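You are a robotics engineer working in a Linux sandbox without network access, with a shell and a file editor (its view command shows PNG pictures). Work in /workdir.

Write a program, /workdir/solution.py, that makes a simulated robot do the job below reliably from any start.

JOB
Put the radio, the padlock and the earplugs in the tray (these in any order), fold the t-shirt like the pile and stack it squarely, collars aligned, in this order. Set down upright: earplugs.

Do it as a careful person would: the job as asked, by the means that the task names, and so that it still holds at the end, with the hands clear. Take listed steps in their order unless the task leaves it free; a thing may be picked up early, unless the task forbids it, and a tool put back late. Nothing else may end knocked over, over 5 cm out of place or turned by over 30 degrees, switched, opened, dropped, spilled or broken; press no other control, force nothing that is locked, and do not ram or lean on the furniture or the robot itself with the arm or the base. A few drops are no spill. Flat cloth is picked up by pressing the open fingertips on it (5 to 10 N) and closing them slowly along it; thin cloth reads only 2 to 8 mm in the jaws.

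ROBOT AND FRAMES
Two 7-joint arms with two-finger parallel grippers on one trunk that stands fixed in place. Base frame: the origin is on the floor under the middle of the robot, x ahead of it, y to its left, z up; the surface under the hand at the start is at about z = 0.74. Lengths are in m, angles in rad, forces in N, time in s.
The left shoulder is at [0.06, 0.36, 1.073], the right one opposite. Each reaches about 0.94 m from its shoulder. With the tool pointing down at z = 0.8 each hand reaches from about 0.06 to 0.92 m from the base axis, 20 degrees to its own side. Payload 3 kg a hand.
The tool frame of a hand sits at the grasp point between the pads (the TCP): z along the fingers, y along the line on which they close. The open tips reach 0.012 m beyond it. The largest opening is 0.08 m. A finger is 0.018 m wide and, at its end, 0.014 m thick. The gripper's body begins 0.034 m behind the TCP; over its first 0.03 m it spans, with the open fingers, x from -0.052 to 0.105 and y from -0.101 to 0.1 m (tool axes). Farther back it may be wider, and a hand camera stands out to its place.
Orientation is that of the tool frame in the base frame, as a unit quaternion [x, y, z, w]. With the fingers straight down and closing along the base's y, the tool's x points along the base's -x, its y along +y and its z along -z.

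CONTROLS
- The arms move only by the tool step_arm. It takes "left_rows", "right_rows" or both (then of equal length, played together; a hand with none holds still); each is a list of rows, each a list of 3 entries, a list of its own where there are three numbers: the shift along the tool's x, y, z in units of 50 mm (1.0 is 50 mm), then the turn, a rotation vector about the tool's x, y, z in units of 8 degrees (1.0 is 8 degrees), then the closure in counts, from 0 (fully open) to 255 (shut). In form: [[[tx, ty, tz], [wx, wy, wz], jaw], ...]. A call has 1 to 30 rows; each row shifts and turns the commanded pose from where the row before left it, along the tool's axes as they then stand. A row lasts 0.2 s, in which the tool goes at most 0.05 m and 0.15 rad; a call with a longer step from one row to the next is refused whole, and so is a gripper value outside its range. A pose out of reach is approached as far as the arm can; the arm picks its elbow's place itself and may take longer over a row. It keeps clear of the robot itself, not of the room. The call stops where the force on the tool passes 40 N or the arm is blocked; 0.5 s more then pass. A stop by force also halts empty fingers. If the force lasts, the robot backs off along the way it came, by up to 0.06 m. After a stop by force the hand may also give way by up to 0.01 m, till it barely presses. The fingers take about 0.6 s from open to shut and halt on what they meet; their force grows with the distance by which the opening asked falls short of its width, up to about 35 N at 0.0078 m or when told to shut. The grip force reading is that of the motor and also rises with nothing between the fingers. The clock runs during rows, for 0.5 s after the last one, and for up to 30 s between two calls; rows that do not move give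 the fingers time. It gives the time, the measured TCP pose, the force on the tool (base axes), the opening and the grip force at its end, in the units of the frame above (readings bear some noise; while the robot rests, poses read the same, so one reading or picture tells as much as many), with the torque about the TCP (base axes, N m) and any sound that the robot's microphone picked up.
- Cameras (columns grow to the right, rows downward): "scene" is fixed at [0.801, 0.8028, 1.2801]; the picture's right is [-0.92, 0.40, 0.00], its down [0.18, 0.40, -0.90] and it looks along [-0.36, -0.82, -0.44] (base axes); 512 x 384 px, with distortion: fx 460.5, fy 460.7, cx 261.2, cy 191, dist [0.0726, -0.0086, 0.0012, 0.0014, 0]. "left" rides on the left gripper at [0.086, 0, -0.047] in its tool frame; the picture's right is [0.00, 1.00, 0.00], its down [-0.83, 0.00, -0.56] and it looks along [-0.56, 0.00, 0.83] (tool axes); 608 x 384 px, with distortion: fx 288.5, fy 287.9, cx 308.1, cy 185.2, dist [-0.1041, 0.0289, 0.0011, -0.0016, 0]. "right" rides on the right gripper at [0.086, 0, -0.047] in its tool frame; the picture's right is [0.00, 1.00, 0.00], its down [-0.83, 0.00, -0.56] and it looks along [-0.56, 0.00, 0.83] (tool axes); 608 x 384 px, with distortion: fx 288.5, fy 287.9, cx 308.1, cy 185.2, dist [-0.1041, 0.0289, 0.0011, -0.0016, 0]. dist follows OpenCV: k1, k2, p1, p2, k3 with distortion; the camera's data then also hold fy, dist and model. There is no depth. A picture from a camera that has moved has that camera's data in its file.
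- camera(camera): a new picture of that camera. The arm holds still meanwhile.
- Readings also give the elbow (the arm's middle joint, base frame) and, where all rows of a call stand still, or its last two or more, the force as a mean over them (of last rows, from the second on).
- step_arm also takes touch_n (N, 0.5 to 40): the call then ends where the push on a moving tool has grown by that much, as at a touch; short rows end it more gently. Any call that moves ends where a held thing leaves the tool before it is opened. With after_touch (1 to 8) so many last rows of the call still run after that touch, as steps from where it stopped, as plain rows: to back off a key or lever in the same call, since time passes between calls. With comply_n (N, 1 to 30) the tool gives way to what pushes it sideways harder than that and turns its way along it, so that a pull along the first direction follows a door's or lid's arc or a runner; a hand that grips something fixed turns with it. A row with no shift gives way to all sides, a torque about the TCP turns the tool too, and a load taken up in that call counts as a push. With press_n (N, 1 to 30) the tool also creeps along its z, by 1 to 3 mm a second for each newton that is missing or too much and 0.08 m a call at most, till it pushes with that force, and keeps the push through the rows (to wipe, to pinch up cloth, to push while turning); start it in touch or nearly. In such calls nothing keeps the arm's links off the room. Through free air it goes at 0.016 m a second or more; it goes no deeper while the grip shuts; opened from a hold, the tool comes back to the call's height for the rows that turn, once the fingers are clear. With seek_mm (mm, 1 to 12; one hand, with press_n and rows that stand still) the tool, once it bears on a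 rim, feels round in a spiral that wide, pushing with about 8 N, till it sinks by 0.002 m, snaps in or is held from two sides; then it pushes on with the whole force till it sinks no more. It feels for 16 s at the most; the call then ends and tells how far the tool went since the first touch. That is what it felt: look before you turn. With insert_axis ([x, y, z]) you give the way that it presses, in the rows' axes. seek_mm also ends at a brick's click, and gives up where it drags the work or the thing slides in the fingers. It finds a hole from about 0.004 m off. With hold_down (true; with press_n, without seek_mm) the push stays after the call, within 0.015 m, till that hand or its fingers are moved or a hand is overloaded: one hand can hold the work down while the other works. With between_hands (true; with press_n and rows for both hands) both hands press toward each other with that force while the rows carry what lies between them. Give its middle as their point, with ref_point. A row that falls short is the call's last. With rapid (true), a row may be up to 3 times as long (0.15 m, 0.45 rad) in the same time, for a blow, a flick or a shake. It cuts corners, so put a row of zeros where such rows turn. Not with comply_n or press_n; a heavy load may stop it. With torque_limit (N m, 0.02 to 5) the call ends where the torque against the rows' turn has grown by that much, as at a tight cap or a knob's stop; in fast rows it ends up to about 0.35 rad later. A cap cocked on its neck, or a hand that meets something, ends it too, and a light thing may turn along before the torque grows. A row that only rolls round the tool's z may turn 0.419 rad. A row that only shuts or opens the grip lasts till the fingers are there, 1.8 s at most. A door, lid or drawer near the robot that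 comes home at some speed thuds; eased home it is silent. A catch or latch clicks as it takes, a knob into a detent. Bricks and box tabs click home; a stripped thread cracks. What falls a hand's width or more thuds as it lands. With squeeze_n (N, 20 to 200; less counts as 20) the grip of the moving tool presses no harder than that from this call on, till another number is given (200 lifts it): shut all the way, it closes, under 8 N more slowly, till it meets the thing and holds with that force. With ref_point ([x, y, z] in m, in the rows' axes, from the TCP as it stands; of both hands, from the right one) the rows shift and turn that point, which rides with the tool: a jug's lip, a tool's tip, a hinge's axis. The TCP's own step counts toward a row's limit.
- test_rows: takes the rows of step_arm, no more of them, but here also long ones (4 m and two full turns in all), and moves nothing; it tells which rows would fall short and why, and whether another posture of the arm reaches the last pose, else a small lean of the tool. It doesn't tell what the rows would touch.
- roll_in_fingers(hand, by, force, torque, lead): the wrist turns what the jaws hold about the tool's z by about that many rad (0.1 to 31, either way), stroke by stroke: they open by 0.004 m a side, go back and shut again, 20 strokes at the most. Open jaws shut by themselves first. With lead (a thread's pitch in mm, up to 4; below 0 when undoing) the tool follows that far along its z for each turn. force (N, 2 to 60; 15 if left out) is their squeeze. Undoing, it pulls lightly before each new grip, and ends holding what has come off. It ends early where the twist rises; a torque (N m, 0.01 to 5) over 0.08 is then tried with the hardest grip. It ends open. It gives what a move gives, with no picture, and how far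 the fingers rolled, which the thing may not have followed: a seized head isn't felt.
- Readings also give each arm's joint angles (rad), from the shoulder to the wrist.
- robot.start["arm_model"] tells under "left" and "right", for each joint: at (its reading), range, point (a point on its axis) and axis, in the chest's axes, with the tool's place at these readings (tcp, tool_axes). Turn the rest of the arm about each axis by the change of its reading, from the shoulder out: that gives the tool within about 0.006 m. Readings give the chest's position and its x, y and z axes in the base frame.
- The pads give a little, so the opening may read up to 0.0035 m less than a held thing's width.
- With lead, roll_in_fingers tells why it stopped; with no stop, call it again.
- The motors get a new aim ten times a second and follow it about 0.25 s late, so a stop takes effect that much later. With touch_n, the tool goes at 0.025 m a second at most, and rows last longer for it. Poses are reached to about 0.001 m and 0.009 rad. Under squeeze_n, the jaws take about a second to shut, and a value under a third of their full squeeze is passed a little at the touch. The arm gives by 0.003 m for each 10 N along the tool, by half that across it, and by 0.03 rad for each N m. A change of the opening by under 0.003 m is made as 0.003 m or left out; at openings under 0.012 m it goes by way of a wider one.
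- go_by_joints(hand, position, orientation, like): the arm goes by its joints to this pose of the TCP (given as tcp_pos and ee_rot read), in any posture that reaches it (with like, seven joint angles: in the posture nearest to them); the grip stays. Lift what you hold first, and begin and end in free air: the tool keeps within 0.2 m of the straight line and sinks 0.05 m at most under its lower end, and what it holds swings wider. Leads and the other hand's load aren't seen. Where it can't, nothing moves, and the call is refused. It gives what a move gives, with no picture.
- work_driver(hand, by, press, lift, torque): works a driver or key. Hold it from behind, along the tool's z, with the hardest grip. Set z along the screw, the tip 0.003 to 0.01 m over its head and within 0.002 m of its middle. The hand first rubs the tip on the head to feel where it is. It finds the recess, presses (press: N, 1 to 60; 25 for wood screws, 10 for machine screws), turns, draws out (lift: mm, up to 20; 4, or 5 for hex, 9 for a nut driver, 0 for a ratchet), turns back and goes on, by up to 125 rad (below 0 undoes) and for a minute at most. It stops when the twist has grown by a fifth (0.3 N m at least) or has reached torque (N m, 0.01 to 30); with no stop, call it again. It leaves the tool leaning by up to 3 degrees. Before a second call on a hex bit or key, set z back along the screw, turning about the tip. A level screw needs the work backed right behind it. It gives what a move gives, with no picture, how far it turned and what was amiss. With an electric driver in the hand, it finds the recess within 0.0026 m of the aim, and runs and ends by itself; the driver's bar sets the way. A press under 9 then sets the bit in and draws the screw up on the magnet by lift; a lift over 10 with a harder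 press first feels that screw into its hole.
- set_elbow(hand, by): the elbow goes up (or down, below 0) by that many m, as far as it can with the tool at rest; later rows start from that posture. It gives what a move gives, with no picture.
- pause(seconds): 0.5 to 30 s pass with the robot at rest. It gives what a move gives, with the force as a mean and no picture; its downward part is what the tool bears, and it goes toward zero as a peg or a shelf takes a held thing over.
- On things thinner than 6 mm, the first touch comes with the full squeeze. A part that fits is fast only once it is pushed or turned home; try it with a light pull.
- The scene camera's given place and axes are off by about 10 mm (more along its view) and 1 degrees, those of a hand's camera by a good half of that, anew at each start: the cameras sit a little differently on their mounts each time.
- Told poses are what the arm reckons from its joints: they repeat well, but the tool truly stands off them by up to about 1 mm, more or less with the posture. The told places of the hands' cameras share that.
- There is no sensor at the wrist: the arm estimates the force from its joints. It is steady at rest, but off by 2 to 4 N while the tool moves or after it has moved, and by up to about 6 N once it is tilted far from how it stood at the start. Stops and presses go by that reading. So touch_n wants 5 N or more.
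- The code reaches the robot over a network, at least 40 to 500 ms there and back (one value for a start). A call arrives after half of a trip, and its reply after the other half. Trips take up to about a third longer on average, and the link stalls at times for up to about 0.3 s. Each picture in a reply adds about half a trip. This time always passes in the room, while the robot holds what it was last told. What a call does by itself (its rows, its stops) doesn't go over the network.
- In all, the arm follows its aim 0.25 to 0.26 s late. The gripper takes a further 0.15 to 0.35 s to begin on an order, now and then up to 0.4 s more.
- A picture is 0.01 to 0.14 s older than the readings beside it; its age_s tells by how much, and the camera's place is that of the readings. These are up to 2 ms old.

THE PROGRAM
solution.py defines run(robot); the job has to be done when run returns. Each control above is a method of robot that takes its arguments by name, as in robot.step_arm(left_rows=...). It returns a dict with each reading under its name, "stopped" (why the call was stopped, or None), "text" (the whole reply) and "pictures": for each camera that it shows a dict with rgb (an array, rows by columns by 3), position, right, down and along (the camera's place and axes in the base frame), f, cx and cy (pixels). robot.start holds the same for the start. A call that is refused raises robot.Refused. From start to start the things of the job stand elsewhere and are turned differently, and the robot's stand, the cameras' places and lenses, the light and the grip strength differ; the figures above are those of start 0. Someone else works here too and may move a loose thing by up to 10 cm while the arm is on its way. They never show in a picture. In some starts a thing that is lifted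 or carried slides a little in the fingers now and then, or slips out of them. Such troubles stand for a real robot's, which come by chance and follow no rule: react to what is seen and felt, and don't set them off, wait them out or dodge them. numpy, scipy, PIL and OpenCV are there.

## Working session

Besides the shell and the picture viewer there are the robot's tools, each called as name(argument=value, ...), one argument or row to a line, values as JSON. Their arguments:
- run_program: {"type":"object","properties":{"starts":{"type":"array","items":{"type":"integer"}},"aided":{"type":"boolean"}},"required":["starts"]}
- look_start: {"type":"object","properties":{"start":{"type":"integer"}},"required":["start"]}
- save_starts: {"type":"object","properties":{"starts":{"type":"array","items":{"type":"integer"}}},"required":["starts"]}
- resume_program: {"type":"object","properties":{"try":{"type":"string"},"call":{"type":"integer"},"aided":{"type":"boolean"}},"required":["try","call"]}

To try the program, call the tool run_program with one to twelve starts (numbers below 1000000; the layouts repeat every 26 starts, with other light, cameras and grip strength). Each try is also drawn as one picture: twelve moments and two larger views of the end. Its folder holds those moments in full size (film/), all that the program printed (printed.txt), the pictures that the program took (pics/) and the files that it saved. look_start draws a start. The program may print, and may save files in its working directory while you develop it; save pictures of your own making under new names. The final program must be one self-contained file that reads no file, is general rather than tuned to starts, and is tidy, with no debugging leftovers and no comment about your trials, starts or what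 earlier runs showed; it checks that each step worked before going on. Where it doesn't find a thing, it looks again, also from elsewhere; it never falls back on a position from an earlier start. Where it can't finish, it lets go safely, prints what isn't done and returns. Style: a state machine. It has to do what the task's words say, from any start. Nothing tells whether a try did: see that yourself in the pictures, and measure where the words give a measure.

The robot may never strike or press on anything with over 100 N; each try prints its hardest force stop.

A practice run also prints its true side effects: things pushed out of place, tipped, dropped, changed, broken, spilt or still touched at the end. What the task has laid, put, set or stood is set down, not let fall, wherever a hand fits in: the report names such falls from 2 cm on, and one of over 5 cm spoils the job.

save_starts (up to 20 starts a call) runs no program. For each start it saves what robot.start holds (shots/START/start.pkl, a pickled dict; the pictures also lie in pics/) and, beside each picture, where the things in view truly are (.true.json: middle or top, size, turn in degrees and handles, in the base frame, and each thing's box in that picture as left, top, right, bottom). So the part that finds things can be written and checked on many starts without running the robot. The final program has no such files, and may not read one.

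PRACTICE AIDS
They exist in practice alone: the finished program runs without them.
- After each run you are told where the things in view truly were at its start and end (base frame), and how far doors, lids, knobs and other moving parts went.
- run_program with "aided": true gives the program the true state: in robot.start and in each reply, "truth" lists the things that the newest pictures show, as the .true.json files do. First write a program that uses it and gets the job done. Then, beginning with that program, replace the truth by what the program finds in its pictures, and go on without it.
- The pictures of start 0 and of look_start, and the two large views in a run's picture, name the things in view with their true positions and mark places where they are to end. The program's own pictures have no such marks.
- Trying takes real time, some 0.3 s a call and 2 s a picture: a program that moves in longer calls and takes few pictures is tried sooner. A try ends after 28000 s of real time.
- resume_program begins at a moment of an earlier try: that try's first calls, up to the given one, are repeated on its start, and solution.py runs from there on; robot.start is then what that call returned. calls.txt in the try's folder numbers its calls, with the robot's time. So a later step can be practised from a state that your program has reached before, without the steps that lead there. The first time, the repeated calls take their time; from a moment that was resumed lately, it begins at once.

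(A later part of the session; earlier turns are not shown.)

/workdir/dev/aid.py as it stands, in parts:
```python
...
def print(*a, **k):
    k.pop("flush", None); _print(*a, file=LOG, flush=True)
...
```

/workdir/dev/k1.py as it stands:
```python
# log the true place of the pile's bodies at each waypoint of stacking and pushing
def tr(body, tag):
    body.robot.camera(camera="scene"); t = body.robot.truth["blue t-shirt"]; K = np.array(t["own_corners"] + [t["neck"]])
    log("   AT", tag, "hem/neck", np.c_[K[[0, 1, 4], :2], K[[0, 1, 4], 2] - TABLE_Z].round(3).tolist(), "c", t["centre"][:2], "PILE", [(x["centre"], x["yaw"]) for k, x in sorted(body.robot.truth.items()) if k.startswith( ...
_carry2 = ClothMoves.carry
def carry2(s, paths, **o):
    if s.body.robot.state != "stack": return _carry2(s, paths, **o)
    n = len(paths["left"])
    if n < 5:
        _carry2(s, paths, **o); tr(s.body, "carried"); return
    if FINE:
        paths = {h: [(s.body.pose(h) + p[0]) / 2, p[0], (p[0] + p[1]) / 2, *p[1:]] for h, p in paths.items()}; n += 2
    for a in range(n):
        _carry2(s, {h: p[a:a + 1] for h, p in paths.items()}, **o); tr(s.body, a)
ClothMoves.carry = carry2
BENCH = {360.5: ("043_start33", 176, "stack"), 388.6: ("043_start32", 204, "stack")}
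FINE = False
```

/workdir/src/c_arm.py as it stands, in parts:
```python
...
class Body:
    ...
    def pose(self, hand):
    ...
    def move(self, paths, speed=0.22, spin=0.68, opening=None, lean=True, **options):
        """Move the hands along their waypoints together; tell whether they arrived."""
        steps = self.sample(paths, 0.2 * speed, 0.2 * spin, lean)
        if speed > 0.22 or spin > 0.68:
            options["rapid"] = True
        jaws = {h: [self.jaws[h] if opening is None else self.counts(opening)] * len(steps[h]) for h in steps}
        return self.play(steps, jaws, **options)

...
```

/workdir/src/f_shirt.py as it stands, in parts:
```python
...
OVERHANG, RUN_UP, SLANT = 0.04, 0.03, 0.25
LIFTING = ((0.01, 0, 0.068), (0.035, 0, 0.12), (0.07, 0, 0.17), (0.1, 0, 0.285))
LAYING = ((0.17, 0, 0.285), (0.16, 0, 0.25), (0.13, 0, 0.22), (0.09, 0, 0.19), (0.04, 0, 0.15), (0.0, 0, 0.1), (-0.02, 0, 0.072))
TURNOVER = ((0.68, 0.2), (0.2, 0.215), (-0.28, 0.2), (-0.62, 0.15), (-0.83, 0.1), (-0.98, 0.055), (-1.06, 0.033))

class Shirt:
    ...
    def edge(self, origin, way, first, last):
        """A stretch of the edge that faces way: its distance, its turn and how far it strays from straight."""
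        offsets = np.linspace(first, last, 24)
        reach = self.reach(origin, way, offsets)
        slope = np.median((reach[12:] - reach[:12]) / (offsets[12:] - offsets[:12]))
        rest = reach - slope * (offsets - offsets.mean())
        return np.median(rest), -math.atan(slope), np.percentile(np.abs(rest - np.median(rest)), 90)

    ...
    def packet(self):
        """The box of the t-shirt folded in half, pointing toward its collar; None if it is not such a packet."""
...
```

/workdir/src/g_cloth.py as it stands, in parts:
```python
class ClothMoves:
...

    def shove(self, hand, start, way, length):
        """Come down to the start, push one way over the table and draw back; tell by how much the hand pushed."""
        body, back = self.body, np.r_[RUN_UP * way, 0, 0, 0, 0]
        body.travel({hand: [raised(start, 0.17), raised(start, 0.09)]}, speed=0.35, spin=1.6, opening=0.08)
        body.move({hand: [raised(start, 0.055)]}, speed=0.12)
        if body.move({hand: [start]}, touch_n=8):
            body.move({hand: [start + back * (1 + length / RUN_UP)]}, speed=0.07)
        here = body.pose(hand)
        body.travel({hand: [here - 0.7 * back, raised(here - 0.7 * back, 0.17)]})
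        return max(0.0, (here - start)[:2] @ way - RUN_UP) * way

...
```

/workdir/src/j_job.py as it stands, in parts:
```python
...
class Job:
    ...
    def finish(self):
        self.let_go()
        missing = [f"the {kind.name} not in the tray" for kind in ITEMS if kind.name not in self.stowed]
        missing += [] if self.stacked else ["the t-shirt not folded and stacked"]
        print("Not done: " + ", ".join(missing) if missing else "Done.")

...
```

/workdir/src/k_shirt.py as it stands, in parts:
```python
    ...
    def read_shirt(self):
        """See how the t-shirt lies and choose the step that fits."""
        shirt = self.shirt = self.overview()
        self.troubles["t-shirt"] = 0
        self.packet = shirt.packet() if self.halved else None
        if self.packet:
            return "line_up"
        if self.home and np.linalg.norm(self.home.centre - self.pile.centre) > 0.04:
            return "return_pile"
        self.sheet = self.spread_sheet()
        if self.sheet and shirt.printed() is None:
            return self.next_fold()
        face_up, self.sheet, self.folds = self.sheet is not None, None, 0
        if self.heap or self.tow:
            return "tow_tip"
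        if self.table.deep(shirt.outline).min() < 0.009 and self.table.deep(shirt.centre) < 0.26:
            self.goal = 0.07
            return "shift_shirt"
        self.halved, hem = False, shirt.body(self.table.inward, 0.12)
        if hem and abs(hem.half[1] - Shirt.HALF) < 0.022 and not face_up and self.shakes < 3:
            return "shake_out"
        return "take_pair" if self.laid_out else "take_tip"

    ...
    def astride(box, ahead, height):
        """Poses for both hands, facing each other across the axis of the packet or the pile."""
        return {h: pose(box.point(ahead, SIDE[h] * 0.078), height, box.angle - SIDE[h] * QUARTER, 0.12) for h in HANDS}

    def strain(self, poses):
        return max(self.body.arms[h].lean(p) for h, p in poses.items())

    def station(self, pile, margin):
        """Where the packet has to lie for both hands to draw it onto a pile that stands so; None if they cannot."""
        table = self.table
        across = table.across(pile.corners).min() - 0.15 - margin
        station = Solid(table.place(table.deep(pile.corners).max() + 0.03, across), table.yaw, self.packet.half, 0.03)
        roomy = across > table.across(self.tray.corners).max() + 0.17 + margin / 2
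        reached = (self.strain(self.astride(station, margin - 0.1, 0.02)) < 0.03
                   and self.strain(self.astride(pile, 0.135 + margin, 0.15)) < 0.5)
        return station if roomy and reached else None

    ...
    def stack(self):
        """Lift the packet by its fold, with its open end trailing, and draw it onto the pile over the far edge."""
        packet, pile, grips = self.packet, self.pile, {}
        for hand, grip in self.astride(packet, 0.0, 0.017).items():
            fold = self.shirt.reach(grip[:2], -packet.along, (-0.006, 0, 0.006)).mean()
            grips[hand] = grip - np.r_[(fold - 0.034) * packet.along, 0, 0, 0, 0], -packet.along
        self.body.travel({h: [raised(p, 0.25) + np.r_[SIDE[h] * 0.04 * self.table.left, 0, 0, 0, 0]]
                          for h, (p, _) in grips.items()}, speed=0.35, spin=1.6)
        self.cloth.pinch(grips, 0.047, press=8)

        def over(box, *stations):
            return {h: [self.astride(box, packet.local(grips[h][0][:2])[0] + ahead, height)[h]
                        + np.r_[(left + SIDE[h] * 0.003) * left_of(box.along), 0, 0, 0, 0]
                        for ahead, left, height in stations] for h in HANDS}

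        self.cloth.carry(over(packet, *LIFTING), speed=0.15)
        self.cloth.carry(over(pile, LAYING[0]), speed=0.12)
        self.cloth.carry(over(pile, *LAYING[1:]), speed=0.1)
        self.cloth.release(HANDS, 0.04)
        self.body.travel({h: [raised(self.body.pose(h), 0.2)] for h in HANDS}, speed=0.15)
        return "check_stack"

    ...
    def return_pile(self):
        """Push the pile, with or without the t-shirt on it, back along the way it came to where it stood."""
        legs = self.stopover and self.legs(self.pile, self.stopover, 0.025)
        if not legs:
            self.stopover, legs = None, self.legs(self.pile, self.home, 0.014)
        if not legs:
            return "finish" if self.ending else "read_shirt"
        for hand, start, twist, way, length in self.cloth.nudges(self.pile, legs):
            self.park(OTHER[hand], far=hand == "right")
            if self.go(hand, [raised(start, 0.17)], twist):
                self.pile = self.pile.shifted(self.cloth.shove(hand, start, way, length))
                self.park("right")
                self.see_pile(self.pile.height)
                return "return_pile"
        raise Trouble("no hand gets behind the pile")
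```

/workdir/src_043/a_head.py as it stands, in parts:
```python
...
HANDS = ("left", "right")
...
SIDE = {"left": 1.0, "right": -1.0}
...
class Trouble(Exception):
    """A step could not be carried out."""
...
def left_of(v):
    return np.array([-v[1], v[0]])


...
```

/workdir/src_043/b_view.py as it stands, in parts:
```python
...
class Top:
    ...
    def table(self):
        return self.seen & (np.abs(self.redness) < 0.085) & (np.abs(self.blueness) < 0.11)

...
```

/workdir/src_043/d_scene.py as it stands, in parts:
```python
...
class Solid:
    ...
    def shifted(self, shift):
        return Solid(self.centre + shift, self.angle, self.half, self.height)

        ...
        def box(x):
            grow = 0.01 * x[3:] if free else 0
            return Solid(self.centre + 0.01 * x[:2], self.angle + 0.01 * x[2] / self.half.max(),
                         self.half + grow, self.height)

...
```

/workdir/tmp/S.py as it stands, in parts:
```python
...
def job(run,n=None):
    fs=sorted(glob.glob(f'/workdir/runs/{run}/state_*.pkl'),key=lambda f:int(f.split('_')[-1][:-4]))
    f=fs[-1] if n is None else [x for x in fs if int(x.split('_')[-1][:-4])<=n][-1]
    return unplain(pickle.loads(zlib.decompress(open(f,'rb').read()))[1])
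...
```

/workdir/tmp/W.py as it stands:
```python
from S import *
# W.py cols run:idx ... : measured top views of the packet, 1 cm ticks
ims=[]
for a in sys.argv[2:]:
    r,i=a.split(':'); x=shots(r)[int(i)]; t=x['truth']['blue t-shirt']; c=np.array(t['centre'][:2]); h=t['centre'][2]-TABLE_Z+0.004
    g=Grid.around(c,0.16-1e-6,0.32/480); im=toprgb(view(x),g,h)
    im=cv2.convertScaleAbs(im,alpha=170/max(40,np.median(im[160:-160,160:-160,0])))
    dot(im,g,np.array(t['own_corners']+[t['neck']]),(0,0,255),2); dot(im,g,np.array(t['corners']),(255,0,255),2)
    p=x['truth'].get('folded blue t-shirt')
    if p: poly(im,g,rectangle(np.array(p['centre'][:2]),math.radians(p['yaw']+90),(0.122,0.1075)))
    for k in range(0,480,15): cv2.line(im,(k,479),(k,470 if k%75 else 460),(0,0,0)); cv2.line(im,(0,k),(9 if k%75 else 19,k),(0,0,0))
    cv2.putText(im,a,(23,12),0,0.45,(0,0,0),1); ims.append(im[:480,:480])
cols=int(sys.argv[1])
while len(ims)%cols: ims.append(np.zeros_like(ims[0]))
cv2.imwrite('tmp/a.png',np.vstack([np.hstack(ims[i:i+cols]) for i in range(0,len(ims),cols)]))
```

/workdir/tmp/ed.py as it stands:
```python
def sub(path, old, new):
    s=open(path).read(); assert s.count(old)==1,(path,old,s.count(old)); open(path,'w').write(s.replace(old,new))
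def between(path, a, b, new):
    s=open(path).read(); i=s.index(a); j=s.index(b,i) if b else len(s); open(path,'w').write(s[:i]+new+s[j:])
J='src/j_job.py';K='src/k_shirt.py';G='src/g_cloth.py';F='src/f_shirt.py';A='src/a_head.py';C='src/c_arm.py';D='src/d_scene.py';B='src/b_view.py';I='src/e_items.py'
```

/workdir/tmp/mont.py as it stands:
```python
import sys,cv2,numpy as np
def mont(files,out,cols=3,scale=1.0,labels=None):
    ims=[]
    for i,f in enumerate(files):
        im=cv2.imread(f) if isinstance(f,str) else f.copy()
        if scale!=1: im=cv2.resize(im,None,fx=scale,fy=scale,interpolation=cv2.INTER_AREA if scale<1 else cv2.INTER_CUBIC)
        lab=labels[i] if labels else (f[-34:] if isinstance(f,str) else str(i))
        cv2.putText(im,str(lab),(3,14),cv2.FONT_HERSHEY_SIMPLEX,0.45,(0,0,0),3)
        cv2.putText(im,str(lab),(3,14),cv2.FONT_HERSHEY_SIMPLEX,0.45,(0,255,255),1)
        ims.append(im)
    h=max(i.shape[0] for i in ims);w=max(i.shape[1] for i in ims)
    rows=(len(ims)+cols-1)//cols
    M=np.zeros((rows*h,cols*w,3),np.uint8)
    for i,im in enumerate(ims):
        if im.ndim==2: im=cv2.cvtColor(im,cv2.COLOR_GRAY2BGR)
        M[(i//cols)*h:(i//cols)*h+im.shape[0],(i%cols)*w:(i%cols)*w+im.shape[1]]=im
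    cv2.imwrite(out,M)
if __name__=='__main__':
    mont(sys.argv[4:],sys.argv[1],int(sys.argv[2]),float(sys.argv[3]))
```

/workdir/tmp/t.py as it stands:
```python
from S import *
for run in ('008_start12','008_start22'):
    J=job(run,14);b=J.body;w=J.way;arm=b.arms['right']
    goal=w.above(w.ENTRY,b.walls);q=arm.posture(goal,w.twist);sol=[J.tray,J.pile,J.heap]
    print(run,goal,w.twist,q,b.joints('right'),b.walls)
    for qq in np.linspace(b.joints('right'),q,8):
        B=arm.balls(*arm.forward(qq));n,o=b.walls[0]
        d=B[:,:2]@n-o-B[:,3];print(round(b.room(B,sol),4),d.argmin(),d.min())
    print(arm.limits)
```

```bash
cd /workdir && cat tmp/p1.py tmp/S.py tmp/E.py; cat dev/dbg.py; cat build.sh
```

```text
from S import *
P={0:(0.78,0.33,18),1:(0.65,0.30,-8),2:(0.69,0.45,-16),3:(0.62,0.42,12),4:(0.75,0.44,26),5:(0.69,0.53,16),6:(0.78,0.41,25),7:(0.66,0.43,15),8:(0.75,0.40,0),9:(0.68,0.22,-2),10:(0.62,0.47,-13),11:(0.76,0.39,7),12:(0.60,0.47,2),13:(0.58,0.47,7),15:(0.77,0.47,6),17:(0.54,0.47,2),18:(0.82,0.32,-22),19:(0.85,0.52,14),20:(0.64,0.31,-4),24:(0.70,0.41,-10),25:(0.54,0.31,13)}
edges={0:.44,4:.44,8:.44,15:.44,18:.49,19:.49,3:.34,16:.34,22:.34,25:.29,12:.24,17:.24}
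np.set_printoptions(precision=3,suppress=True)
j=job('043_start33',176); j.cloth=ClothMoves(j.body)
class FV:
    def top(s,g):
        o=type('x',(),{})(); o.seen=np.zeros(g.shape,bool); o.table=o.seen; return o
for s,(x,y,a) in P.items():
    if len(sys.argv)>1 and str(s) not in sys.argv[1:]: continue
    t=TR[s]; t={k['name']:k for k in t} if isinstance(t,list) else t
    j.table.edge=edges.get(s,.39); j.tray=Solid(t['tray']['centre'][:2],0,(0.107,0.1),0.04)
    j.home=j.pile=Solid((x-0.008,y-0.004),math.radians(a),(0.111,0.1),0.042); t=time.time()
    j.margin=0.02
    for pulls in range(7):
        b=j.berth(FV())
        if b: break
        if j.table.deep(j.pile.centre)<0.22: j.margin-=0.012; print('margin',j.margin); continue
        j.pile=j.pile.shifted(-0.065*unit(j.pile.centre-(0.06,0.36)))
    if not b: print(s,'none'); continue
    st=j.station(b,j.margin) or j.station(b,j.margin-0.02); sh=b.centre-j.pile.centre; back=np.array((x,y))-b.centre
    print(s,'pulls',pulls,'berth',b.centre,'len',round(np.linalg.norm(sh),2),'dir',round(math.degrees(angle_of(sh))%360),end=' | ')
    print(f'{time.time()-t:.1f}s',end=' ')
    stop=j.pile; j.pile=b
    for k in range(9):
        legs=stop and j.legs(j.pile,stop,0.025)
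        if not legs: stop,legs=None,j.legs(j.pile,j.home,0.014)
        if not legs: break
        o=next(j.cloth.nudges(j.pile,legs),None)
        if o is None: print('STUCK',legs,end=''); break
        j.pile=j.pile.shifted(o[3]*o[4]); print(f"{o[0][0]} {math.degrees(angle_of(o[3])):.0f}d {o[4]:.2f} p{-o[1][4]:.2f} t{o[2]};",end=' ')
    print('err',j.pile.centre-j.home.centre)
from L import *
import zlib
def shots(run):
    out=[]
    with open(f'/workdir/runs/{run}/shots.pkl','rb') as f:
        while True:
            try: out.append(pickle.load(f))
            except EOFError: break
    return out
def rgb(s): return cv2.imdecode(s['png'],cv2.IMREAD_COLOR)
def view(s):
    v=View(dict(s['pic'],rgb=rgb(s)),s['hand'],s['gap'])
    v.mount(s['mount']); v.clear=np.unpackbits(s['clear'])[:v.clear.size].reshape(v.clear.shape)>0
    return v
def unplain(o):
    if isinstance(o, Counter): return o
    if isinstance(o, dict):
        if "__kind__" in o: return [k for k in ITEMS if k.name == o["__kind__"]][0]
        d = {k: unplain(v) for k, v in o.items() if k != "__class__"}
        if "__class__" in o:
            if o["__class__"] not in globals(): return None
            x = object.__new__(globals()[o["__class__"]]); x.__dict__.update(d); return x
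        return d
    if isinstance(o, (list, tuple)): return type(o)(unplain(v) for v in o)
    return o
def job(run,n=None):
    fs=sorted(glob.glob(f'/workdir/runs/{run}/state_*.pkl'),key=lambda f:int(f.split('_')[-1][:-4]))
    f=fs[-1] if n is None else [x for x in fs if int(x.split('_')[-1][:-4])<=n][-1]
    return unplain(pickle.loads(zlib.decompress(open(f,'rb').read()))[1])
if __name__=='__main__':
    # S.py out cols scale run:idx,idx ...
    ims=[];labs=[]
    for a in sys.argv[4:]:
        r,i=a.split(':');S=shots(r)
        if i[0].isalpha(): i=','.join(str(k) for k,x in enumerate(S) if x['state'] in i.split(',') or x['state']+'/'+x['hand'][0] in i.split(',')) or '9999'
        idx=range(*[int(x) if x else len(S) for x in i.split('..')]) if '..' in i else map(int,i.split(','))
        for k in idx:
            if k<len(S): ims.append(rgb(S[k])[...,::-1].copy());labs.append(f"{r[4:]} {k} #{S[k]['n']} {S[k]['state']} {S[k]['hand'][0]}")
    mont(ims,sys.argv[1],int(sys.argv[2]),float(sys.argv[3]),labs)
def marked(x,scale=1.0,gain=1.6):
    im=cv2.convertScaleAbs(rgb(x)[...,::-1].copy(),alpha=gain);im=cv2.resize(im,None,fx=scale,fy=scale,interpolation=cv2.INTER_CUBIC)
    if x['hand']!='scene':
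        t=x['truth']['blue t-shirt'];v=view(x)
        for p,n in zip(v.project(np.array(t['own_corners']+[t['neck']]))*scale,('H1','H2','B','A','N')):
            cv2.circle(im,tuple(map(int,p)),3,(0,0,255),-1);cv2.putText(im,n,(int(p[0])+4,int(p[1])),0,0.5,(0,255,255),1)
    return im
# E.py batch : for each run the packet before stacking, the stack after landing and the last look
import sys,subprocess,glob,os
from S import shots
args=[]
for d in sorted(glob.glob(f'runs/{sys.argv[1]}_start*')):
    r=os.path.basename(d)
    if len(sys.argv)>2 and r.split('start')[1] not in sys.argv[2].split(','): continue
    S=shots(r); st=[x['state'] for x in S]
    if 'check_stack' not in st: continue
    i=st.index('check_stack'); first=st.index('line_up')+1
    args+= [f'{r}:{first}',f'{r}:{i-1}',f'{r}:{i}',f'{r}:{len(S)-1}']
subprocess.run(['python3','tmp/W.py','4']+args)


# ======================================================= development only
import pickle, os, traceback
LOG = open("log.txt", "w")
T0 = time.time()
SHOTS = []
np.set_printoptions(precision=3, suppress=True, linewidth=200)
def log(*a):
    print(*a, file=LOG, flush=True)
class Spy:
    def __init__(s, r, n=0):
        s.r = r; s.start = r.start; s.Refused = r.Refused; s.n = n; s.truth = {}; s.state = ""
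    def __getattr__(s, name):
        f = getattr(s.r, name)
        def call(**k):
            s.n += 1
            res = f(**k)
            for t in res.get("truth") or []: s.truth[t["name"] + (" low" if t["name"].startswith("folded") and t["centre"][2] < 0.76 else "")] = t
            if name != "camera":
                rows = [v for kk, v in k.items() if kk.endswith("_rows")]
                opts = {kk: v for kk, v in k.items() if not kk.endswith("_rows") and kk not in ("position", "like", "orientation")}
                log(f"  #{s.n} [{res['clock']:.1f}|{time.time()-T0:.0f}] {name[:4]} n={len(rows[0]) if rows else ''} {opts or ''}", *[
                    f"{h[0]}:{np.round(res[h+'_tcp_pos'],3)} g{res[h+'_finger_gap']*1000:.1f} F{np.round(res[h+'_contact_force'],0)}" for h in HANDS if h + "_rows" in k or not rows],
                    (res["stopped"] or "")[:70])
            return res
        return call
_view = Body.view
def view_(s, picture, hand):
    v = _view(s, picture, hand)
    ok, png = cv2.imencode(".png", v.rgb)
    pic = {k: x for k, x in picture.items() if k != "rgb"}
    SHOTS.append(dict(state=s.robot.state, n=s.robot.n, hand=hand, pic=pic, png=png, gap=s.gap(hand), clear=np.packbits(v.clear), mount=s.mounts[hand], truth=dict(s.robot.truth)))
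    with open("shots.pkl", "ab") as f: pickle.dump(SHOTS[-1], f)
    log(f"  #{s.robot.n} look {hand} shot {len(SHOTS)-1}")
    return v
Body.view = view_
def plain(o):
    if isinstance(o, Counter): return o
    if isinstance(o, dict): return {k: plain(v) for k, v in o.items() if k not in ("robot", "pictures")}
    if isinstance(o, (list, tuple)): return type(o)(plain(v) for v in o)
    if type(o).__name__ == "Kind": return {"__kind__": o.name}
    if type(o).__name__ == "View": return None
    if hasattr(o, "__dict__") and type(o).__name__ in globals(): return {"__class__": type(o).__name__, **plain(o.__dict__)}
    return o
def unplain(o):
    if isinstance(o, Counter): return o
    if isinstance(o, dict):
        if "__kind__" in o: return [k for k in ITEMS if k.name == o["__kind__"]][0]
        d = {k: unplain(v) for k, v in o.items() if k != "__class__"}
        if "__class__" in o:
            if o["__class__"] not in globals(): return None
            x = object.__new__(globals()[o["__class__"]]); x.__dict__.update(d); return x
        return d
    if isinstance(o, (list, tuple)): return type(o)(unplain(v) for v in o)
    return o
_step = Job.step
def step_(s, state):
    spy = s.body.robot
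    spy.state = state
    log(f"STATE {state} after #{spy.n} cpu {time.process_time():.1f}")
    import zlib
    with open(f"state_{spy.n}.pkl", "wb") as f: f.write(zlib.compress(pickle.dumps((state, plain(s))), 1))
    if state in STOP_AT: return "finish"
    return _step(s, state)
Job.step = step_
_rec = Job.recover
def rec_(s, state, trouble):
    log("TROUBLE", state, trouble, "line", traceback.extract_tb(trouble.__traceback__)[1].lineno)
    return _rec(s, state, trouble)
Job.recover = rec_
STOP_AT = ()
RESUME = None
BENCH = {}
def run(robot):
    global RESUME
    if BENCH and robot.start["clock"] > 0:
        RESUME = BENCH[min(BENCH, key=lambda c: abs(c - robot.start["clock"]))]
    if RESUME and "arm_model" not in robot.start or RESUME and robot.start["clock"] > 0:
        import zlib
        path, n, first = RESUME[:3]
        state, data = pickle.loads(zlib.decompress(open(f"/workdir/runs/{path}/state_{n}.pkl", "rb").read()))
        job = unplain(data); job.cloth = ClothMoves(job.body); job.body.robot = Spy(robot, RESUME[3] if len(RESUME) > 3 else n)
        if len(RESUME) > 3:
            job.body.reply = robot.start; job.body.jaws = {h: 255 if job.body.gap(h) < 0.01 else job.body.counts(job.body.gap(h)) for h in HANDS}
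        job.run(first or state)
    else:
        Job(Spy(robot)).run()
#!/bin/bash
# build.sh [extra python appended after the dev hooks] ; build.sh final
cd /workdir
if [ "$1" = final ]; then cat src/*.py > solution.py; else cat src/*.py dev/dbg.py > solution.py; for a in "$@"; do if [ -f "$a" ]; then cat "$a"; else echo "$a"; fi >> solution.py; done; fi
python3 -m py_compile solution.py && echo built
```

```bash
cd /workdir && cat src/d_scene.py src/z_run.py; grep -n "LAYING\|LIFTING" runs/047*/*.py runs/047*/solution* 2>/dev/null | head; ls runs/047*
```

```text
# ---------------------------------------------------------------- the table and the solid things on it

class Table:
    """The table's near edge, its bare top and the walls that bound it."""

    def __init__(self, views, shoulders):
        self.grid = grid = Grid((-0.1, -1.1), (1.5, 1.3), 0.005)
        green, seen = np.zeros((2,) + grid.shape, bool)
        for view in views:
            top = view.top(grid)
            steep = np.linalg.norm(grid.xy - view.position[:2], axis=-1) < 2.6 * (view.position[2] - TABLE_Z)
            green |= opened(top.table, 2) & steep
            seen |= top.seen & steep
        parts = blobs(closed(green, 3), 4000)
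        if not parts:
            raise Trouble("no table in view")
        outline = grid.outline(parts[0])
        border = outline[grid.read(shrunk(seen, 4), outline) > 0.5]
        angle = max(np.radians(np.arange(0, 90, 0.25)),
                    key=lambda a: sum(self.side(outline, border, a + k * QUARTER)[2] for k in range(4)))
        sides = [self.side(outline, border, angle + k * QUARTER) for k in range(4)]
        self.inward, self.edge, _ = max(sides, key=lambda s: s[1])
        self.left = left_of(self.inward)
        self.walls = [(normal, offset) for normal, offset, length in sides
                      if length * grid.step > 0.1 and min(s[:2] @ normal for s in shoulders) > offset + 0.1]
        self.top = grid.fill(cv2.convexHull(outline.astype(np.float32))[:, 0])

    @staticmethod
    def side(outline, border, angle):
        """The inward normal of the table's side at an angle, its offset, and on how many points it rests."""
        normal = heading(angle)
        depths = border @ normal
        depths = depths[depths < (outline @ normal).min() + 0.03]
        if len(depths) == 0:
            return normal, (outline @ normal).min(), 0
        middle = np.median(depths)
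        return normal, middle - 0.002, np.exp(-0.5 * ((depths - middle) / 0.004) ** 2).sum()

    @property
    def yaw(self):
        return angle_of(self.inward)

    def place(self, deep, across):
        """The point so deep in from the near edge and so far to the left."""
        return (self.edge + deep) * self.inward + across * self.left

    def deep(self, xy):
        return np.asarray(xy)[..., :2] @ self.inward - self.edge

    def across(self, xy):
        return np.asarray(xy)[..., :2] @ self.left

    def covers(self, grid):
        return self.grid.read(shrunk(self.top, 1), grid.xy) > 0.5


class Solid:
    """A box on the table: its middle, the angle of its long axis, its half sizes and its height."""

    def __init__(self, centre, angle, half, height):
        self.centre, self.angle, self.half, self.height = np.array(centre, float), angle, np.array(half), height

    @property
    def along(self):
        return heading(self.angle)

    @property
    def corners(self):
        return rectangle(self.centre, self.angle, self.half)

    def local(self, xy):
        return (np.asarray(xy) - self.centre) @ np.array([self.along, left_of(self.along)]).T

    def point(self, ahead, left):
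        return self.centre + ahead * self.along + left * left_of(self.along)

    def shifted(self, shift):
        return Solid(self.centre + shift, self.angle, self.half, self.height)

    def distance(self, xy):
        """Signed distance from the outline, positive outside."""
        beyond = np.abs(self.local(xy)) - self.half
        return np.linalg.norm(np.maximum(beyond, 0), axis=-1) + np.minimum(beyond.max(-1), 0)

    def fitted(self, grid, evidence, free=False):
        """This box shifted and turned, and resized if free, to cover the most positive evidence."""
        near = (np.abs(self.distance(grid.xy)) < 0.025) & (evidence != 0)
        points, weights = grid.xy[near], evidence[near]

        def box(x):
            grow = 0.01 * x[3:] if free else 0
            return Solid(self.centre + 0.01 * x[:2], self.angle + 0.01 * x[2] / self.half.max(),
                         self.half + grow, self.height)

        def loss(x):
            trial = box(x)
            return -weights @ np.prod(1 + np.tanh((trial.half - np.abs(trial.local(points))) / 0.003), -1)

        size = 5 if free else 3
        simplex = np.r_[np.zeros((1, size)), 0.4 * np.eye(size)]
        return box(minimize(loss, simplex[0], method="Nelder-Mead",
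                            options={"initial_simplex": simplex, "xatol": 0.02, "fatol": 1e9}).x)


def footprint(views, grid, heights, colour, background=None, within=True):
    """Evidence for where a thing of one colour stands: 1 inside, -1 outside, 0 where nothing shows."""
    inside, outside = np.zeros((2,) + grid.shape)
    for view in views:
        tops = [view.top(grid, h, within) for h in heights]
        masks = [colour(t) for t in tops]
        inside += np.all(masks, 0)
        outside += np.any([(t.seen if background is None else background(t)) & ~m for t, m in zip(tops, masks)], 0)
    return np.sign(inside - 1.5 * outside)


def box_around(grid, mask, height):
    centre, sides, degrees = cv2.minAreaRect(grid.xy[mask].astype(np.float32))
    angle = math.radians(degrees) + (QUARTER if sides[1] > sides[0] else 0)
    return Solid(centre, angle, np.sort(sides)[::-1] / 2, height)


class Kind:
    """What is known of a thing beforehand: its body's half sizes, its height, its colour and what juts from it."""

    def __init__(self, name, half, height, colour, tail=0.0, grasp=0.016):
        self.name, self.half, self.height, self.colour = name, np.array(half), height, colour
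        self.tail, self.grasp = tail, grasp

    def find(self, views, table, near=None, radius=0.16, floor=0.0):
        """The thing's body as a box that points toward its tail, or None."""
        grid = (Grid((0.1, -1.0), (1.25, 1.1), 0.003) if near is None else Grid.around(near, radius, 0.0015))
        heights = (floor + 0.2 * self.height, floor + 0.85 * self.height)
        evidence = footprint(views, grid, heights, self.colour, within=table.covers(grid))
        area = 4 * self.half.prod()
        boxes = []
        for part in blobs(opened(evidence > 0, 0.008 / grid.step), 0.4 * area / grid.step ** 2):
            box = box_around(grid, part, self.height)
            boxes.append((np.abs(np.log(box.half / self.half)).sum() + 1 - grid.area(part) / (4 * box.half.prod()), box))
        if not boxes or min(b[0] for b in boxes) > 0.8:
            return None
        box = min(boxes, key=lambda b: b[0])[1]
        if not self.tail:
            return Solid(box.centre, 0.0, self.half, self.height)
        tops = [v.top(grid, floor + 0.5 * self.height, table.covers(grid)) for v in views]
        metal = sum(t.grey & ~grown(self.colour(t), 0.004 / grid.step) for t in tops)
        options = []
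        for quarter in range(0, 4, 1 if self.half[0] < 1.5 * self.half[1] else 2):
            body = Solid(box.centre, box.angle + quarter * QUARTER, self.half, self.height)
            zone = Solid(body.point(self.half[0] + 0.021, 0), body.angle, (0.013, self.half[1]), 0)
            options.append((metal[grid.fill(zone.corners)].sum(), body))
        return max(options, key=lambda o: o[0])[1].fitted(grid, evidence)

    def whole(self, body):
        """The box round the body and its tail."""
        return Solid(body.point(self.tail / 2, 0), body.angle, self.half + (self.tail / 2, 0), self.height)


ITEMS = (Kind("radio", (0.049, 0.025), 0.03, radio_mask, tail=0.04),
         Kind("padlock", (0.024, 0.019), 0.02, padlock_mask, tail=0.033),
         Kind("earplugs", (0.022, 0.022), 0.045, earplugs_mask, grasp=0.028))
TRAY_HEIGHT, TRAY_FLOOR, TRAY_WALL = 0.04, 0.004, 0.004


def tray_footprint(views, grid):
    return footprint(views, grid, (0.01, TRAY_HEIGHT - 0.002), tray_mask,
                     lambda t: opened(closed(t.table, 1), 0.02 / grid.step))


def tray_stands(view, tray):
    """Whether a picture agrees with where the tray is thought to be."""
    grid = Grid.around(tray.centre, 0.26, 0.002)
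    evidence, distance = tray_footprint([view], grid), tray.distance(grid.xy)
    return grid.area(opened((evidence * np.sign(distance) > 0) & (np.abs(distance) > 0.008), 1)) < 2e-4


def find_tray(views, known=None):
    """The tray's outer box; where it is known already, its size is kept."""
    grid = Grid((0.1, -1.0), (1.25, 1.1), 0.003) if known is None else Grid.around(known.centre, 0.26, 0.002)
    evidence = tray_footprint(views, grid)
    parts = blobs(opened(evidence > 0, 0.004 / grid.step), 0.008 / grid.step ** 2)
    if not parts:
        return None
    box = box_around(grid, parts[0], TRAY_HEIGHT)
    if known is None:
        return box.fitted(grid, evidence, free=True)
    turned = known.angle + wrap(box.angle - known.angle, QUARTER)
    trials = [guess.fitted(grid, evidence) for guess in (known, Solid(box.centre, turned, known.half, TRAY_HEIGHT))]
    return max(trials, key=lambda t: evidence[t.distance(grid.xy) < 0].sum())


def box_gap(first, second):
    """How far apart two boxes are; below zero where they overlap."""
    return min(a.distance(np.linspace(b.corners, np.roll(b.corners, 1, 0), 9)).min()
               for a, b in ((first, second), (second, first)))


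def lettering(top, cloth):
    """The print on a piece of cloth as a point at its emblem, turned from the words toward that; None without one."""
    inner = shrunk(cloth, 0.005 / top.grid.step)
    if not (inner & top.blue).any():
        return None
    emblem = inner & top.seen & (top.blueness < -0.1) & (top.redness > 0.2)
    words = inner & top.seen & (top.light > np.median(top.light[inner & top.blue]) + 0.45) & (top.blueness > 0.12)
    words &= ~grown(emblem, 0.008 / top.grid.step)
    if top.grid.area(emblem) < 1.5e-4:
        return None
    centre = top.grid.xy[emblem].mean(0)
    words = top.grid.xy[words & (np.linalg.norm(top.grid.xy - centre, axis=-1) < 0.095)]
    if len(words) * top.grid.step ** 2 < 1.5e-4:
        return Solid(centre, None, (0, 0), top.height)
    upward = angle_of(centre - words.mean(0))
    across_lines = angle_of(np.linalg.eigh(np.cov(words.T))[1][:, 0])
    return Solid(centre, upward + np.clip(0.7 * wrap(across_lines - upward, math.pi), -0.15, 0.15), (0, 0), top.height)


def cloth_mask(top):
    return filled(closed(top.blue, 0.003 / top.grid.step))


PILE_HEIGHT, STACK_HEIGHT = 0.042, 0.062


def find_pile(views, known=None, height=PILE_HEIGHT):
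    """The pile of folded shirts as a box that points toward their collars."""
    grid = Grid((0.1, -1.0), (1.25, 1.1), 0.003) if known is None else Grid.around(known.centre, 0.28, 0.002)
    evidence = footprint(views, grid, (height - 0.013, height), cloth_mask, lambda t: t.table)
    parts = blobs(opened(evidence > 0, 0.03 / grid.step), 0.03 / grid.step ** 2)
    boxes = [box_around(grid, part, height) for part in parts]
    squareness = [grid.area(part) / (4 * box.half.prod()) for part, box in zip(parts, boxes)]
    if not parts or max(squareness) < 0.88:
        return None
    merits = squareness if known is None else [-np.linalg.norm(box.centre - known.centre) for box in boxes]
    box = boxes[int(np.argmax(merits))].fitted(grid, evidence, free=True)
    close = Grid.around(box.centre, 0.2, 0.002)
    face = close.fill(box.corners)
    marks = [lettering(top, face) for top in (v.top(close, height) for v in views) if top.seen[face].mean() > 0.8]
    ways = [mark.along for mark in marks if mark and mark.angle is not None]
    if not ways:
        return None
    quarters = round(wrap(angle_of(np.mean(ways, 0)) - box.angle) / QUARTER)
    return Solid(box.centre, wrap(box.angle + quarters * QUARTER), np.roll(box.half, quarters), height)


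def find_heap(views, table, pile):
    """A box round the crumpled shirt."""
    grid = Grid((0.1, -1.0), (1.25, 1.1), 0.004)
    evidence = footprint(views, grid, (0.015,), cloth_mask, lambda t: t.table, table.covers(grid))
    parts = blobs(opened((evidence > 0) & (pile.distance(grid.xy) > 0.02), 2), 0.012 / grid.step ** 2)
    return box_around(grid, parts[0], 0.09) if parts else None


def run(robot):
    Job(robot).run()
runs/047_start33/solution.py:1014:LIFTING = ((0.01, 0, 0.068), (0.035, 0, 0.12), (0.07, 0, 0.17), (0.1, 0, 0.275))
runs/047_start33/solution.py:1015:LAYING = ((0.205, 0, 0.275), (0.195, 0, 0.25), (0.15, 0, 0.22), (0.1, 0, 0.19), (0.045, 0, 0.15), (0.0, 0, 0.1), (-0.02, 0, 0.072))
runs/047_start33/solution.py:2016:        self.cloth.carry(over(packet, *LIFTING), speed=0.15)
runs/047_start33/solution.py:2017:        self.cloth.carry(over(pile, LAYING[0]), speed=0.12)
runs/047_start33/solution.py:2018:        self.cloth.carry(over(pile, *LAYING[1:]), speed=0.1)
runs/047_start33/solution.py:1014:LIFTING = ((0.01, 0, 0.068), (0.035, 0, 0.12), (0.07, 0, 0.17), (0.1, 0, 0.275))
runs/047_start33/solution.py:1015:LAYING = ((0.205, 0, 0.275), (0.195, 0, 0.25), (0.15, 0, 0.22), (0.1, 0, 0.19), (0.045, 0, 0.15), (0.0, 0, 0.1), (-0.02, 0, 0.072))
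runs/047_start33/solution.py:2016:        self.cloth.carry(over(packet, *LIFTING), speed=0.15)
runs/047_start33/solution.py:2017:        self.cloth.carry(over(pile, LAYING[0]), speed=0.12)
runs/047_start33/solution.py:2018:        self.cloth.carry(over(pile, *LAYING[1:]), speed=0.1)
calls.txt
film
film.png
log.txt
pics
printed.txt
shots.pkl
solution.py
state_176.pkl
state_198.pkl
state_201.pkl
state_209.pkl
state_217.pkl
state_221.pkl
state_224.pkl
state_227.pkl
state_230.pkl
state_233.pkl
state_236.pkl
state_239.pkl
state_242.pkl
state_245.pkl
state_248.pkl
state_251.pkl
state_254.pkl
state_257.pkl
state_260.pkl
```

```bash
cd /workdir && export PYTHONPATH=$PYTHONPATH:tmp && cat > tmp/p3.py <<'E'
from S import *
j=job('043_start33',176)
print(j.pile.centre,j.pile.angle,j.pile.half,j.packet.centre,j.packet.half,j.table.edge)
for d in ((0,0),(0.02,0.02),(0.04,0.04),(0.06,0.06)):
    p=j.pile.shifted(np.array(d))
    print(d,[(a,h,round(j.strain(j.astride(p,a,h)),2)) for a,h in ((0.155,0.15),(0.119,0.275),(0.109,0.25),(0.064,0.22),(0.014,0.19),(-0.04,0.15),(-0.106,0.072))])
E
python3 tmp/p3.py; cat tmp/L.py | head -30
```

```text
[0.495 0.288] 0.1181890235273868 [0.116 0.1  ] [ 0.672 -0.004] [0.115 0.104] 0.38902562843557076
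(0, 0) [(0.155, 0.15, np.float64(0.24)), (0.119, 0.275, np.float64(0.14)), (0.109, 0.25, np.float64(0.09)), (0.064, 0.22, np.float64(0.0)), (0.014, 0.19, np.float64(0.0)), (-0.04, 0.15, np.float64(0.0)), (-0.106, 0.072, np.float64(0.0))]
(0.02, 0.02) [(0.155, 0.15, np.float64(0.43)), (0.119, 0.275, np.float64(0.29)), (0.109, 0.25, np.float64(0.23)), (0.064, 0.22, np.float64(0.03)), (0.014, 0.19, np.float64(0.0)), (-0.04, 0.15, np.float64(0.0)), (-0.106, 0.072, np.float64(0.0))]
(0.04, 0.04) [(0.155, 0.15, np.float64(0.77)), (0.119, 0.275, np.float64(0.45)), (0.109, 0.25, np.float64(0.39)), (0.064, 0.22, np.float64(0.18)), (0.014, 0.19, np.float64(0.0)), (-0.04, 0.15, np.float64(0.0)), (-0.106, 0.072, np.float64(0.0))]
(0.06, 0.06) [(0.155, 0.15, np.float64(1.25)), (0.119, 0.275, np.float64(0.67)), (0.109, 0.25, np.float64(0.59)), (0.064, 0.22, np.float64(0.33)), (0.014, 0.19, np.float64(0.11)), (-0.04, 0.15, np.float64(0.0)), (-0.106, 0.072, np.float64(0.0))]
import glob,pickle,sys,os
sys.path.insert(0,'/workdir/tmp')
from mont import mont
exec(''.join(open(f).read() for f in sorted(glob.glob('/workdir/src/*.py'))))
np.set_printoptions(precision=3,suppress=True,linewidth=170)
TR=pickle.load(open('/workdir/tmp/truth.pkl','rb'))
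def toprgb(v,g,h=0.0,gain=1.0):
    p=v.project(np.dstack([g.xy,np.full(g.shape,TABLE_Z+h)])).astype(np.float32)
    m=cv2.remap(v.rgb,p,None,cv2.INTER_LINEAR)[...,::-1]
    return cv2.convertScaleAbs(np.ascontiguousarray(m[::-1,::-1]),alpha=gain)
def px(g,xy):
    c=g.cell(np.asarray(xy)[...,:2]);return np.stack([g.shape[1]-1-c[...,1],g.shape[0]-1-c[...,0]],-1).round().astype(np.int32)
def dot(im,g,xy,col=(0,0,255),r=3):
    for p in px(g,xy).reshape(-1,2): cv2.circle(im,tuple(map(int,p)),r,col,-1)
def poly(im,g,xy,col=(0,255,255),closed_=True): cv2.polylines(im,[px(g,xy)],closed_,col,1)
```

```bash
cd /workdir && export PYTHONPATH=$PYTHONPATH:tmp && python3 - <<'E'
from ed import *
sub(F,"""LIFTING = ((0.01, 0, 0.068), (0.035, 0, 0.12), (0.07, 0, 0.17), (0.1, 0, 0.285))
LAYING = ((0.17, 0, 0.285), (0.16, 0, 0.25), (0.13, 0, 0.22), (0.09, 0, 0.19), (0.04, 0, 0.15), (0.0, 0, 0.1), (-0.02, 0, 0.072))
""","""LIFTING = ((0.01, 0.068), (0.035, 0.12), (0.07, 0.17), (0.1, 0.278))
LAYING = ((0.2, 0.278), (0.192, 0.25), (0.15, 0.22), (0.1, 0.19), (0.045, 0.15), (0.0, 0.1), (-0.02, 0.072))
""")
sub(K,"""                        + np.r_[(left + SIDE[h] * 0.003) * left_of(box.along), 0, 0, 0, 0]
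                        for ahead, left, height in stations] for h in HANDS}""","""                        + np.r_[SIDE[h] * 0.003 * left_of(box.along), 0, 0, 0, 0]
                        for ahead, height in stations] for h in HANDS}""")
sub(K,'''"""Lift the packet by its fold, with its open end trailing, and draw it onto the pile over the far edge."""''','''"""Lift the packet by its fold till it hangs, and lay it on the pile from the far edge toward the near one."""''')
sub(K,"self.strain(self.astride(pile, 0.135 + margin, 0.15)) < 0.5)","self.strain(self.astride(pile, 0.115 + margin, 0.278)) < 0.45)")
sub(G,'''    def shove(self, hand, start, way, length):
        """Come down to the start, push one way over the table and draw back; tell by how much the hand pushed."""
        body, back = self.body, np.r_[RUN_UP * way, 0, 0, 0, 0]
''','''    def shove(self, hand, start, way, length):
        """Come down to the start, push one way over the table and draw back; tell by how much the hand pushed.

        Leaning fingers push slowly, and ease off where they wedge.
        """
        body, back = self.body, np.r_[RUN_UP * way, 0, 0, 0, 0]
        end, pace = start + back * (1 + length / RUN_UP), {"touch_n": 16} if start[4] < -0.2 else {"speed": 0.07}
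''')
sub(G,'''        if body.move({hand: [start]}, touch_n=8):
            body.move({hand: [start + back * (1 + length / RUN_UP)]}, speed=0.07)
''','''        for _ in range(5 * body.move({hand: [start]}, touch_n=8)):
            if body.move({hand: [end]}, **pace) or (end - body.pose(hand))[:2] @ way < 0.006:
                break
            body.move({hand: [start + back * ((body.pose(hand) - start)[:2] @ way - 0.008) / RUN_UP]}, speed=0.05)
''')
sub(K,'''        raise Trouble("no hand gets behind the pile")''','''        if self.stopover:
            self.stopover = None
            return "return_pile"
        print("return_pile: no hand gets behind the pile")
        return "finish"''')
sub(J,'''        print("Not done''','''        if self.home and np.linalg.norm(self.home.centre - self.pile.centre) > 0.04:
            missing.append("the pile not back in its place")
        print("Not done''')
E
./build.sh dev/t.py dev/k1.py; ls runs | tr '\n' ' '
```

```text
built
003_start4 004_start0 004_start1 004_start12 004_start15 004_start17 004_start18 004_start19 004_start21 004_start25 004_start5 004_start6 004_start9 005_start12 005_start16 005_start17 005_start22 005_start25 005_start3 006_start9 007_start0 007_start1 007_start10 007_start11 007_start2 007_start3 007_start4 007_start5 007_start6 007_start7 007_start8 007_start9 008_start1 008_start12 008_start2 008_start22 008_start3 008_start9 009_start1 009_start12 009_start2 009_start22 009_start3 009_start9 010_start1 010_start12 010_start18 010_start2 010_start22 010_start9 011_start12 012_start12 013_start12 014_start12 015_start0 015_start1 015_start10 015_start11 015_start19 015_start9 016_start0 016_start1 016_start10 016_start12 016_start5 016_start9 017_start1 018_start1 019_start1 020_start1 021_start1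 022_start1 023_start1 024_start1 025_start1 026_start1 027_start1 028_start1 029_start1 030_start1 031_start1 032_start1 033_start1 034_start1 035_start1 036_start1 037_start1 038_start12 038_start19 038_start2 038_start3 038_start8 038_start9 039_start12 039_start19 039_start2 039_start21 039_start8 039_start9 040_start0 040_start12 040_start19 040_start2 040_start8 040_start9 041_start19 042_start19 043_start30 043_start31 043_start32 043_start33 043_start36 043_start39 044_start33 045_start33 046_start33 047_start33 048_start33 049_start33 
```

resume_program(
  try="043_start33",
  call=176,
  aided=true,
)

```text
start 33: the program ran to its end; ended at 423 s after 39 calls; force stops 0; side effects: shirt pile was pushed out of place; picture: runs/050_start33/film.png
truly, at the start (base frame, m): radio middle [0.529, 0.037, 0.755], turned 14.0 degrees; shirt tray top [0.69, -0.35, 0.744], turned -90.0 degrees; padlock middle [0.51, -0.205, 0.75], turned -68.0 degrees; earplugs middle [0.557, 0.245, 0.762], turned 102.0 degrees; blue t-shirt middle [0.701, 0.033, 0.77], its own corners (two of the hem, then the upper outer ends) [[0.62, 0.04, 0.742], [0.694, 0.003, 0.744], [0.703, -0.053, 0.741], [0.631, 0.112, 0.741]], the middle of its top edge [0.802, 0.026, 0.749], 18% lying open; tray middle [0.69, -0.35, 0.76], turned -90.0 degrees; folded blue t-shirt middle [0.657, 0.434, 0.771], turned -75.0 degrees; folded blue t-shirt middle [0.667, 0.447, 0.75], turned -78.0 degrees
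truly, at the end (base frame, m): radio middle [0.725, -0.361, 0.759], turned -1.0 degrees; shirt tray top [0.69, -0.35, 0.744], turned -90.0 degrees; padlock middle [0.643, -0.385, 0.754], turned -90.0 degrees; earplugs middle [0.645, -0.335, 0.766], turned 146.0 degrees; blue t-shirt middle [0.5, 0.39, 0.794], its own corners (two of the hem, then the upper outer ends) [[0.62, 0.45, 0.793], [0.59, 0.386, 0.79], [0.528, 0.344, 0.795], [0.469, 0.49, 0.795]], the middle of its top edge [0.614, 0.406, 0.789], 29% lying open; folded blue t-shirt middle [0.509, 0.38, 0.771], turned -80.0 degrees; folded blue t-shirt middle [0.517, 0.38, 0.75], turned -84.0 degrees; tray middle [0.69, -0.35, 0.76], turned -90.0 degrees
return_pile: no hand gets behind the pile
Not done: the pile not back in its place
```

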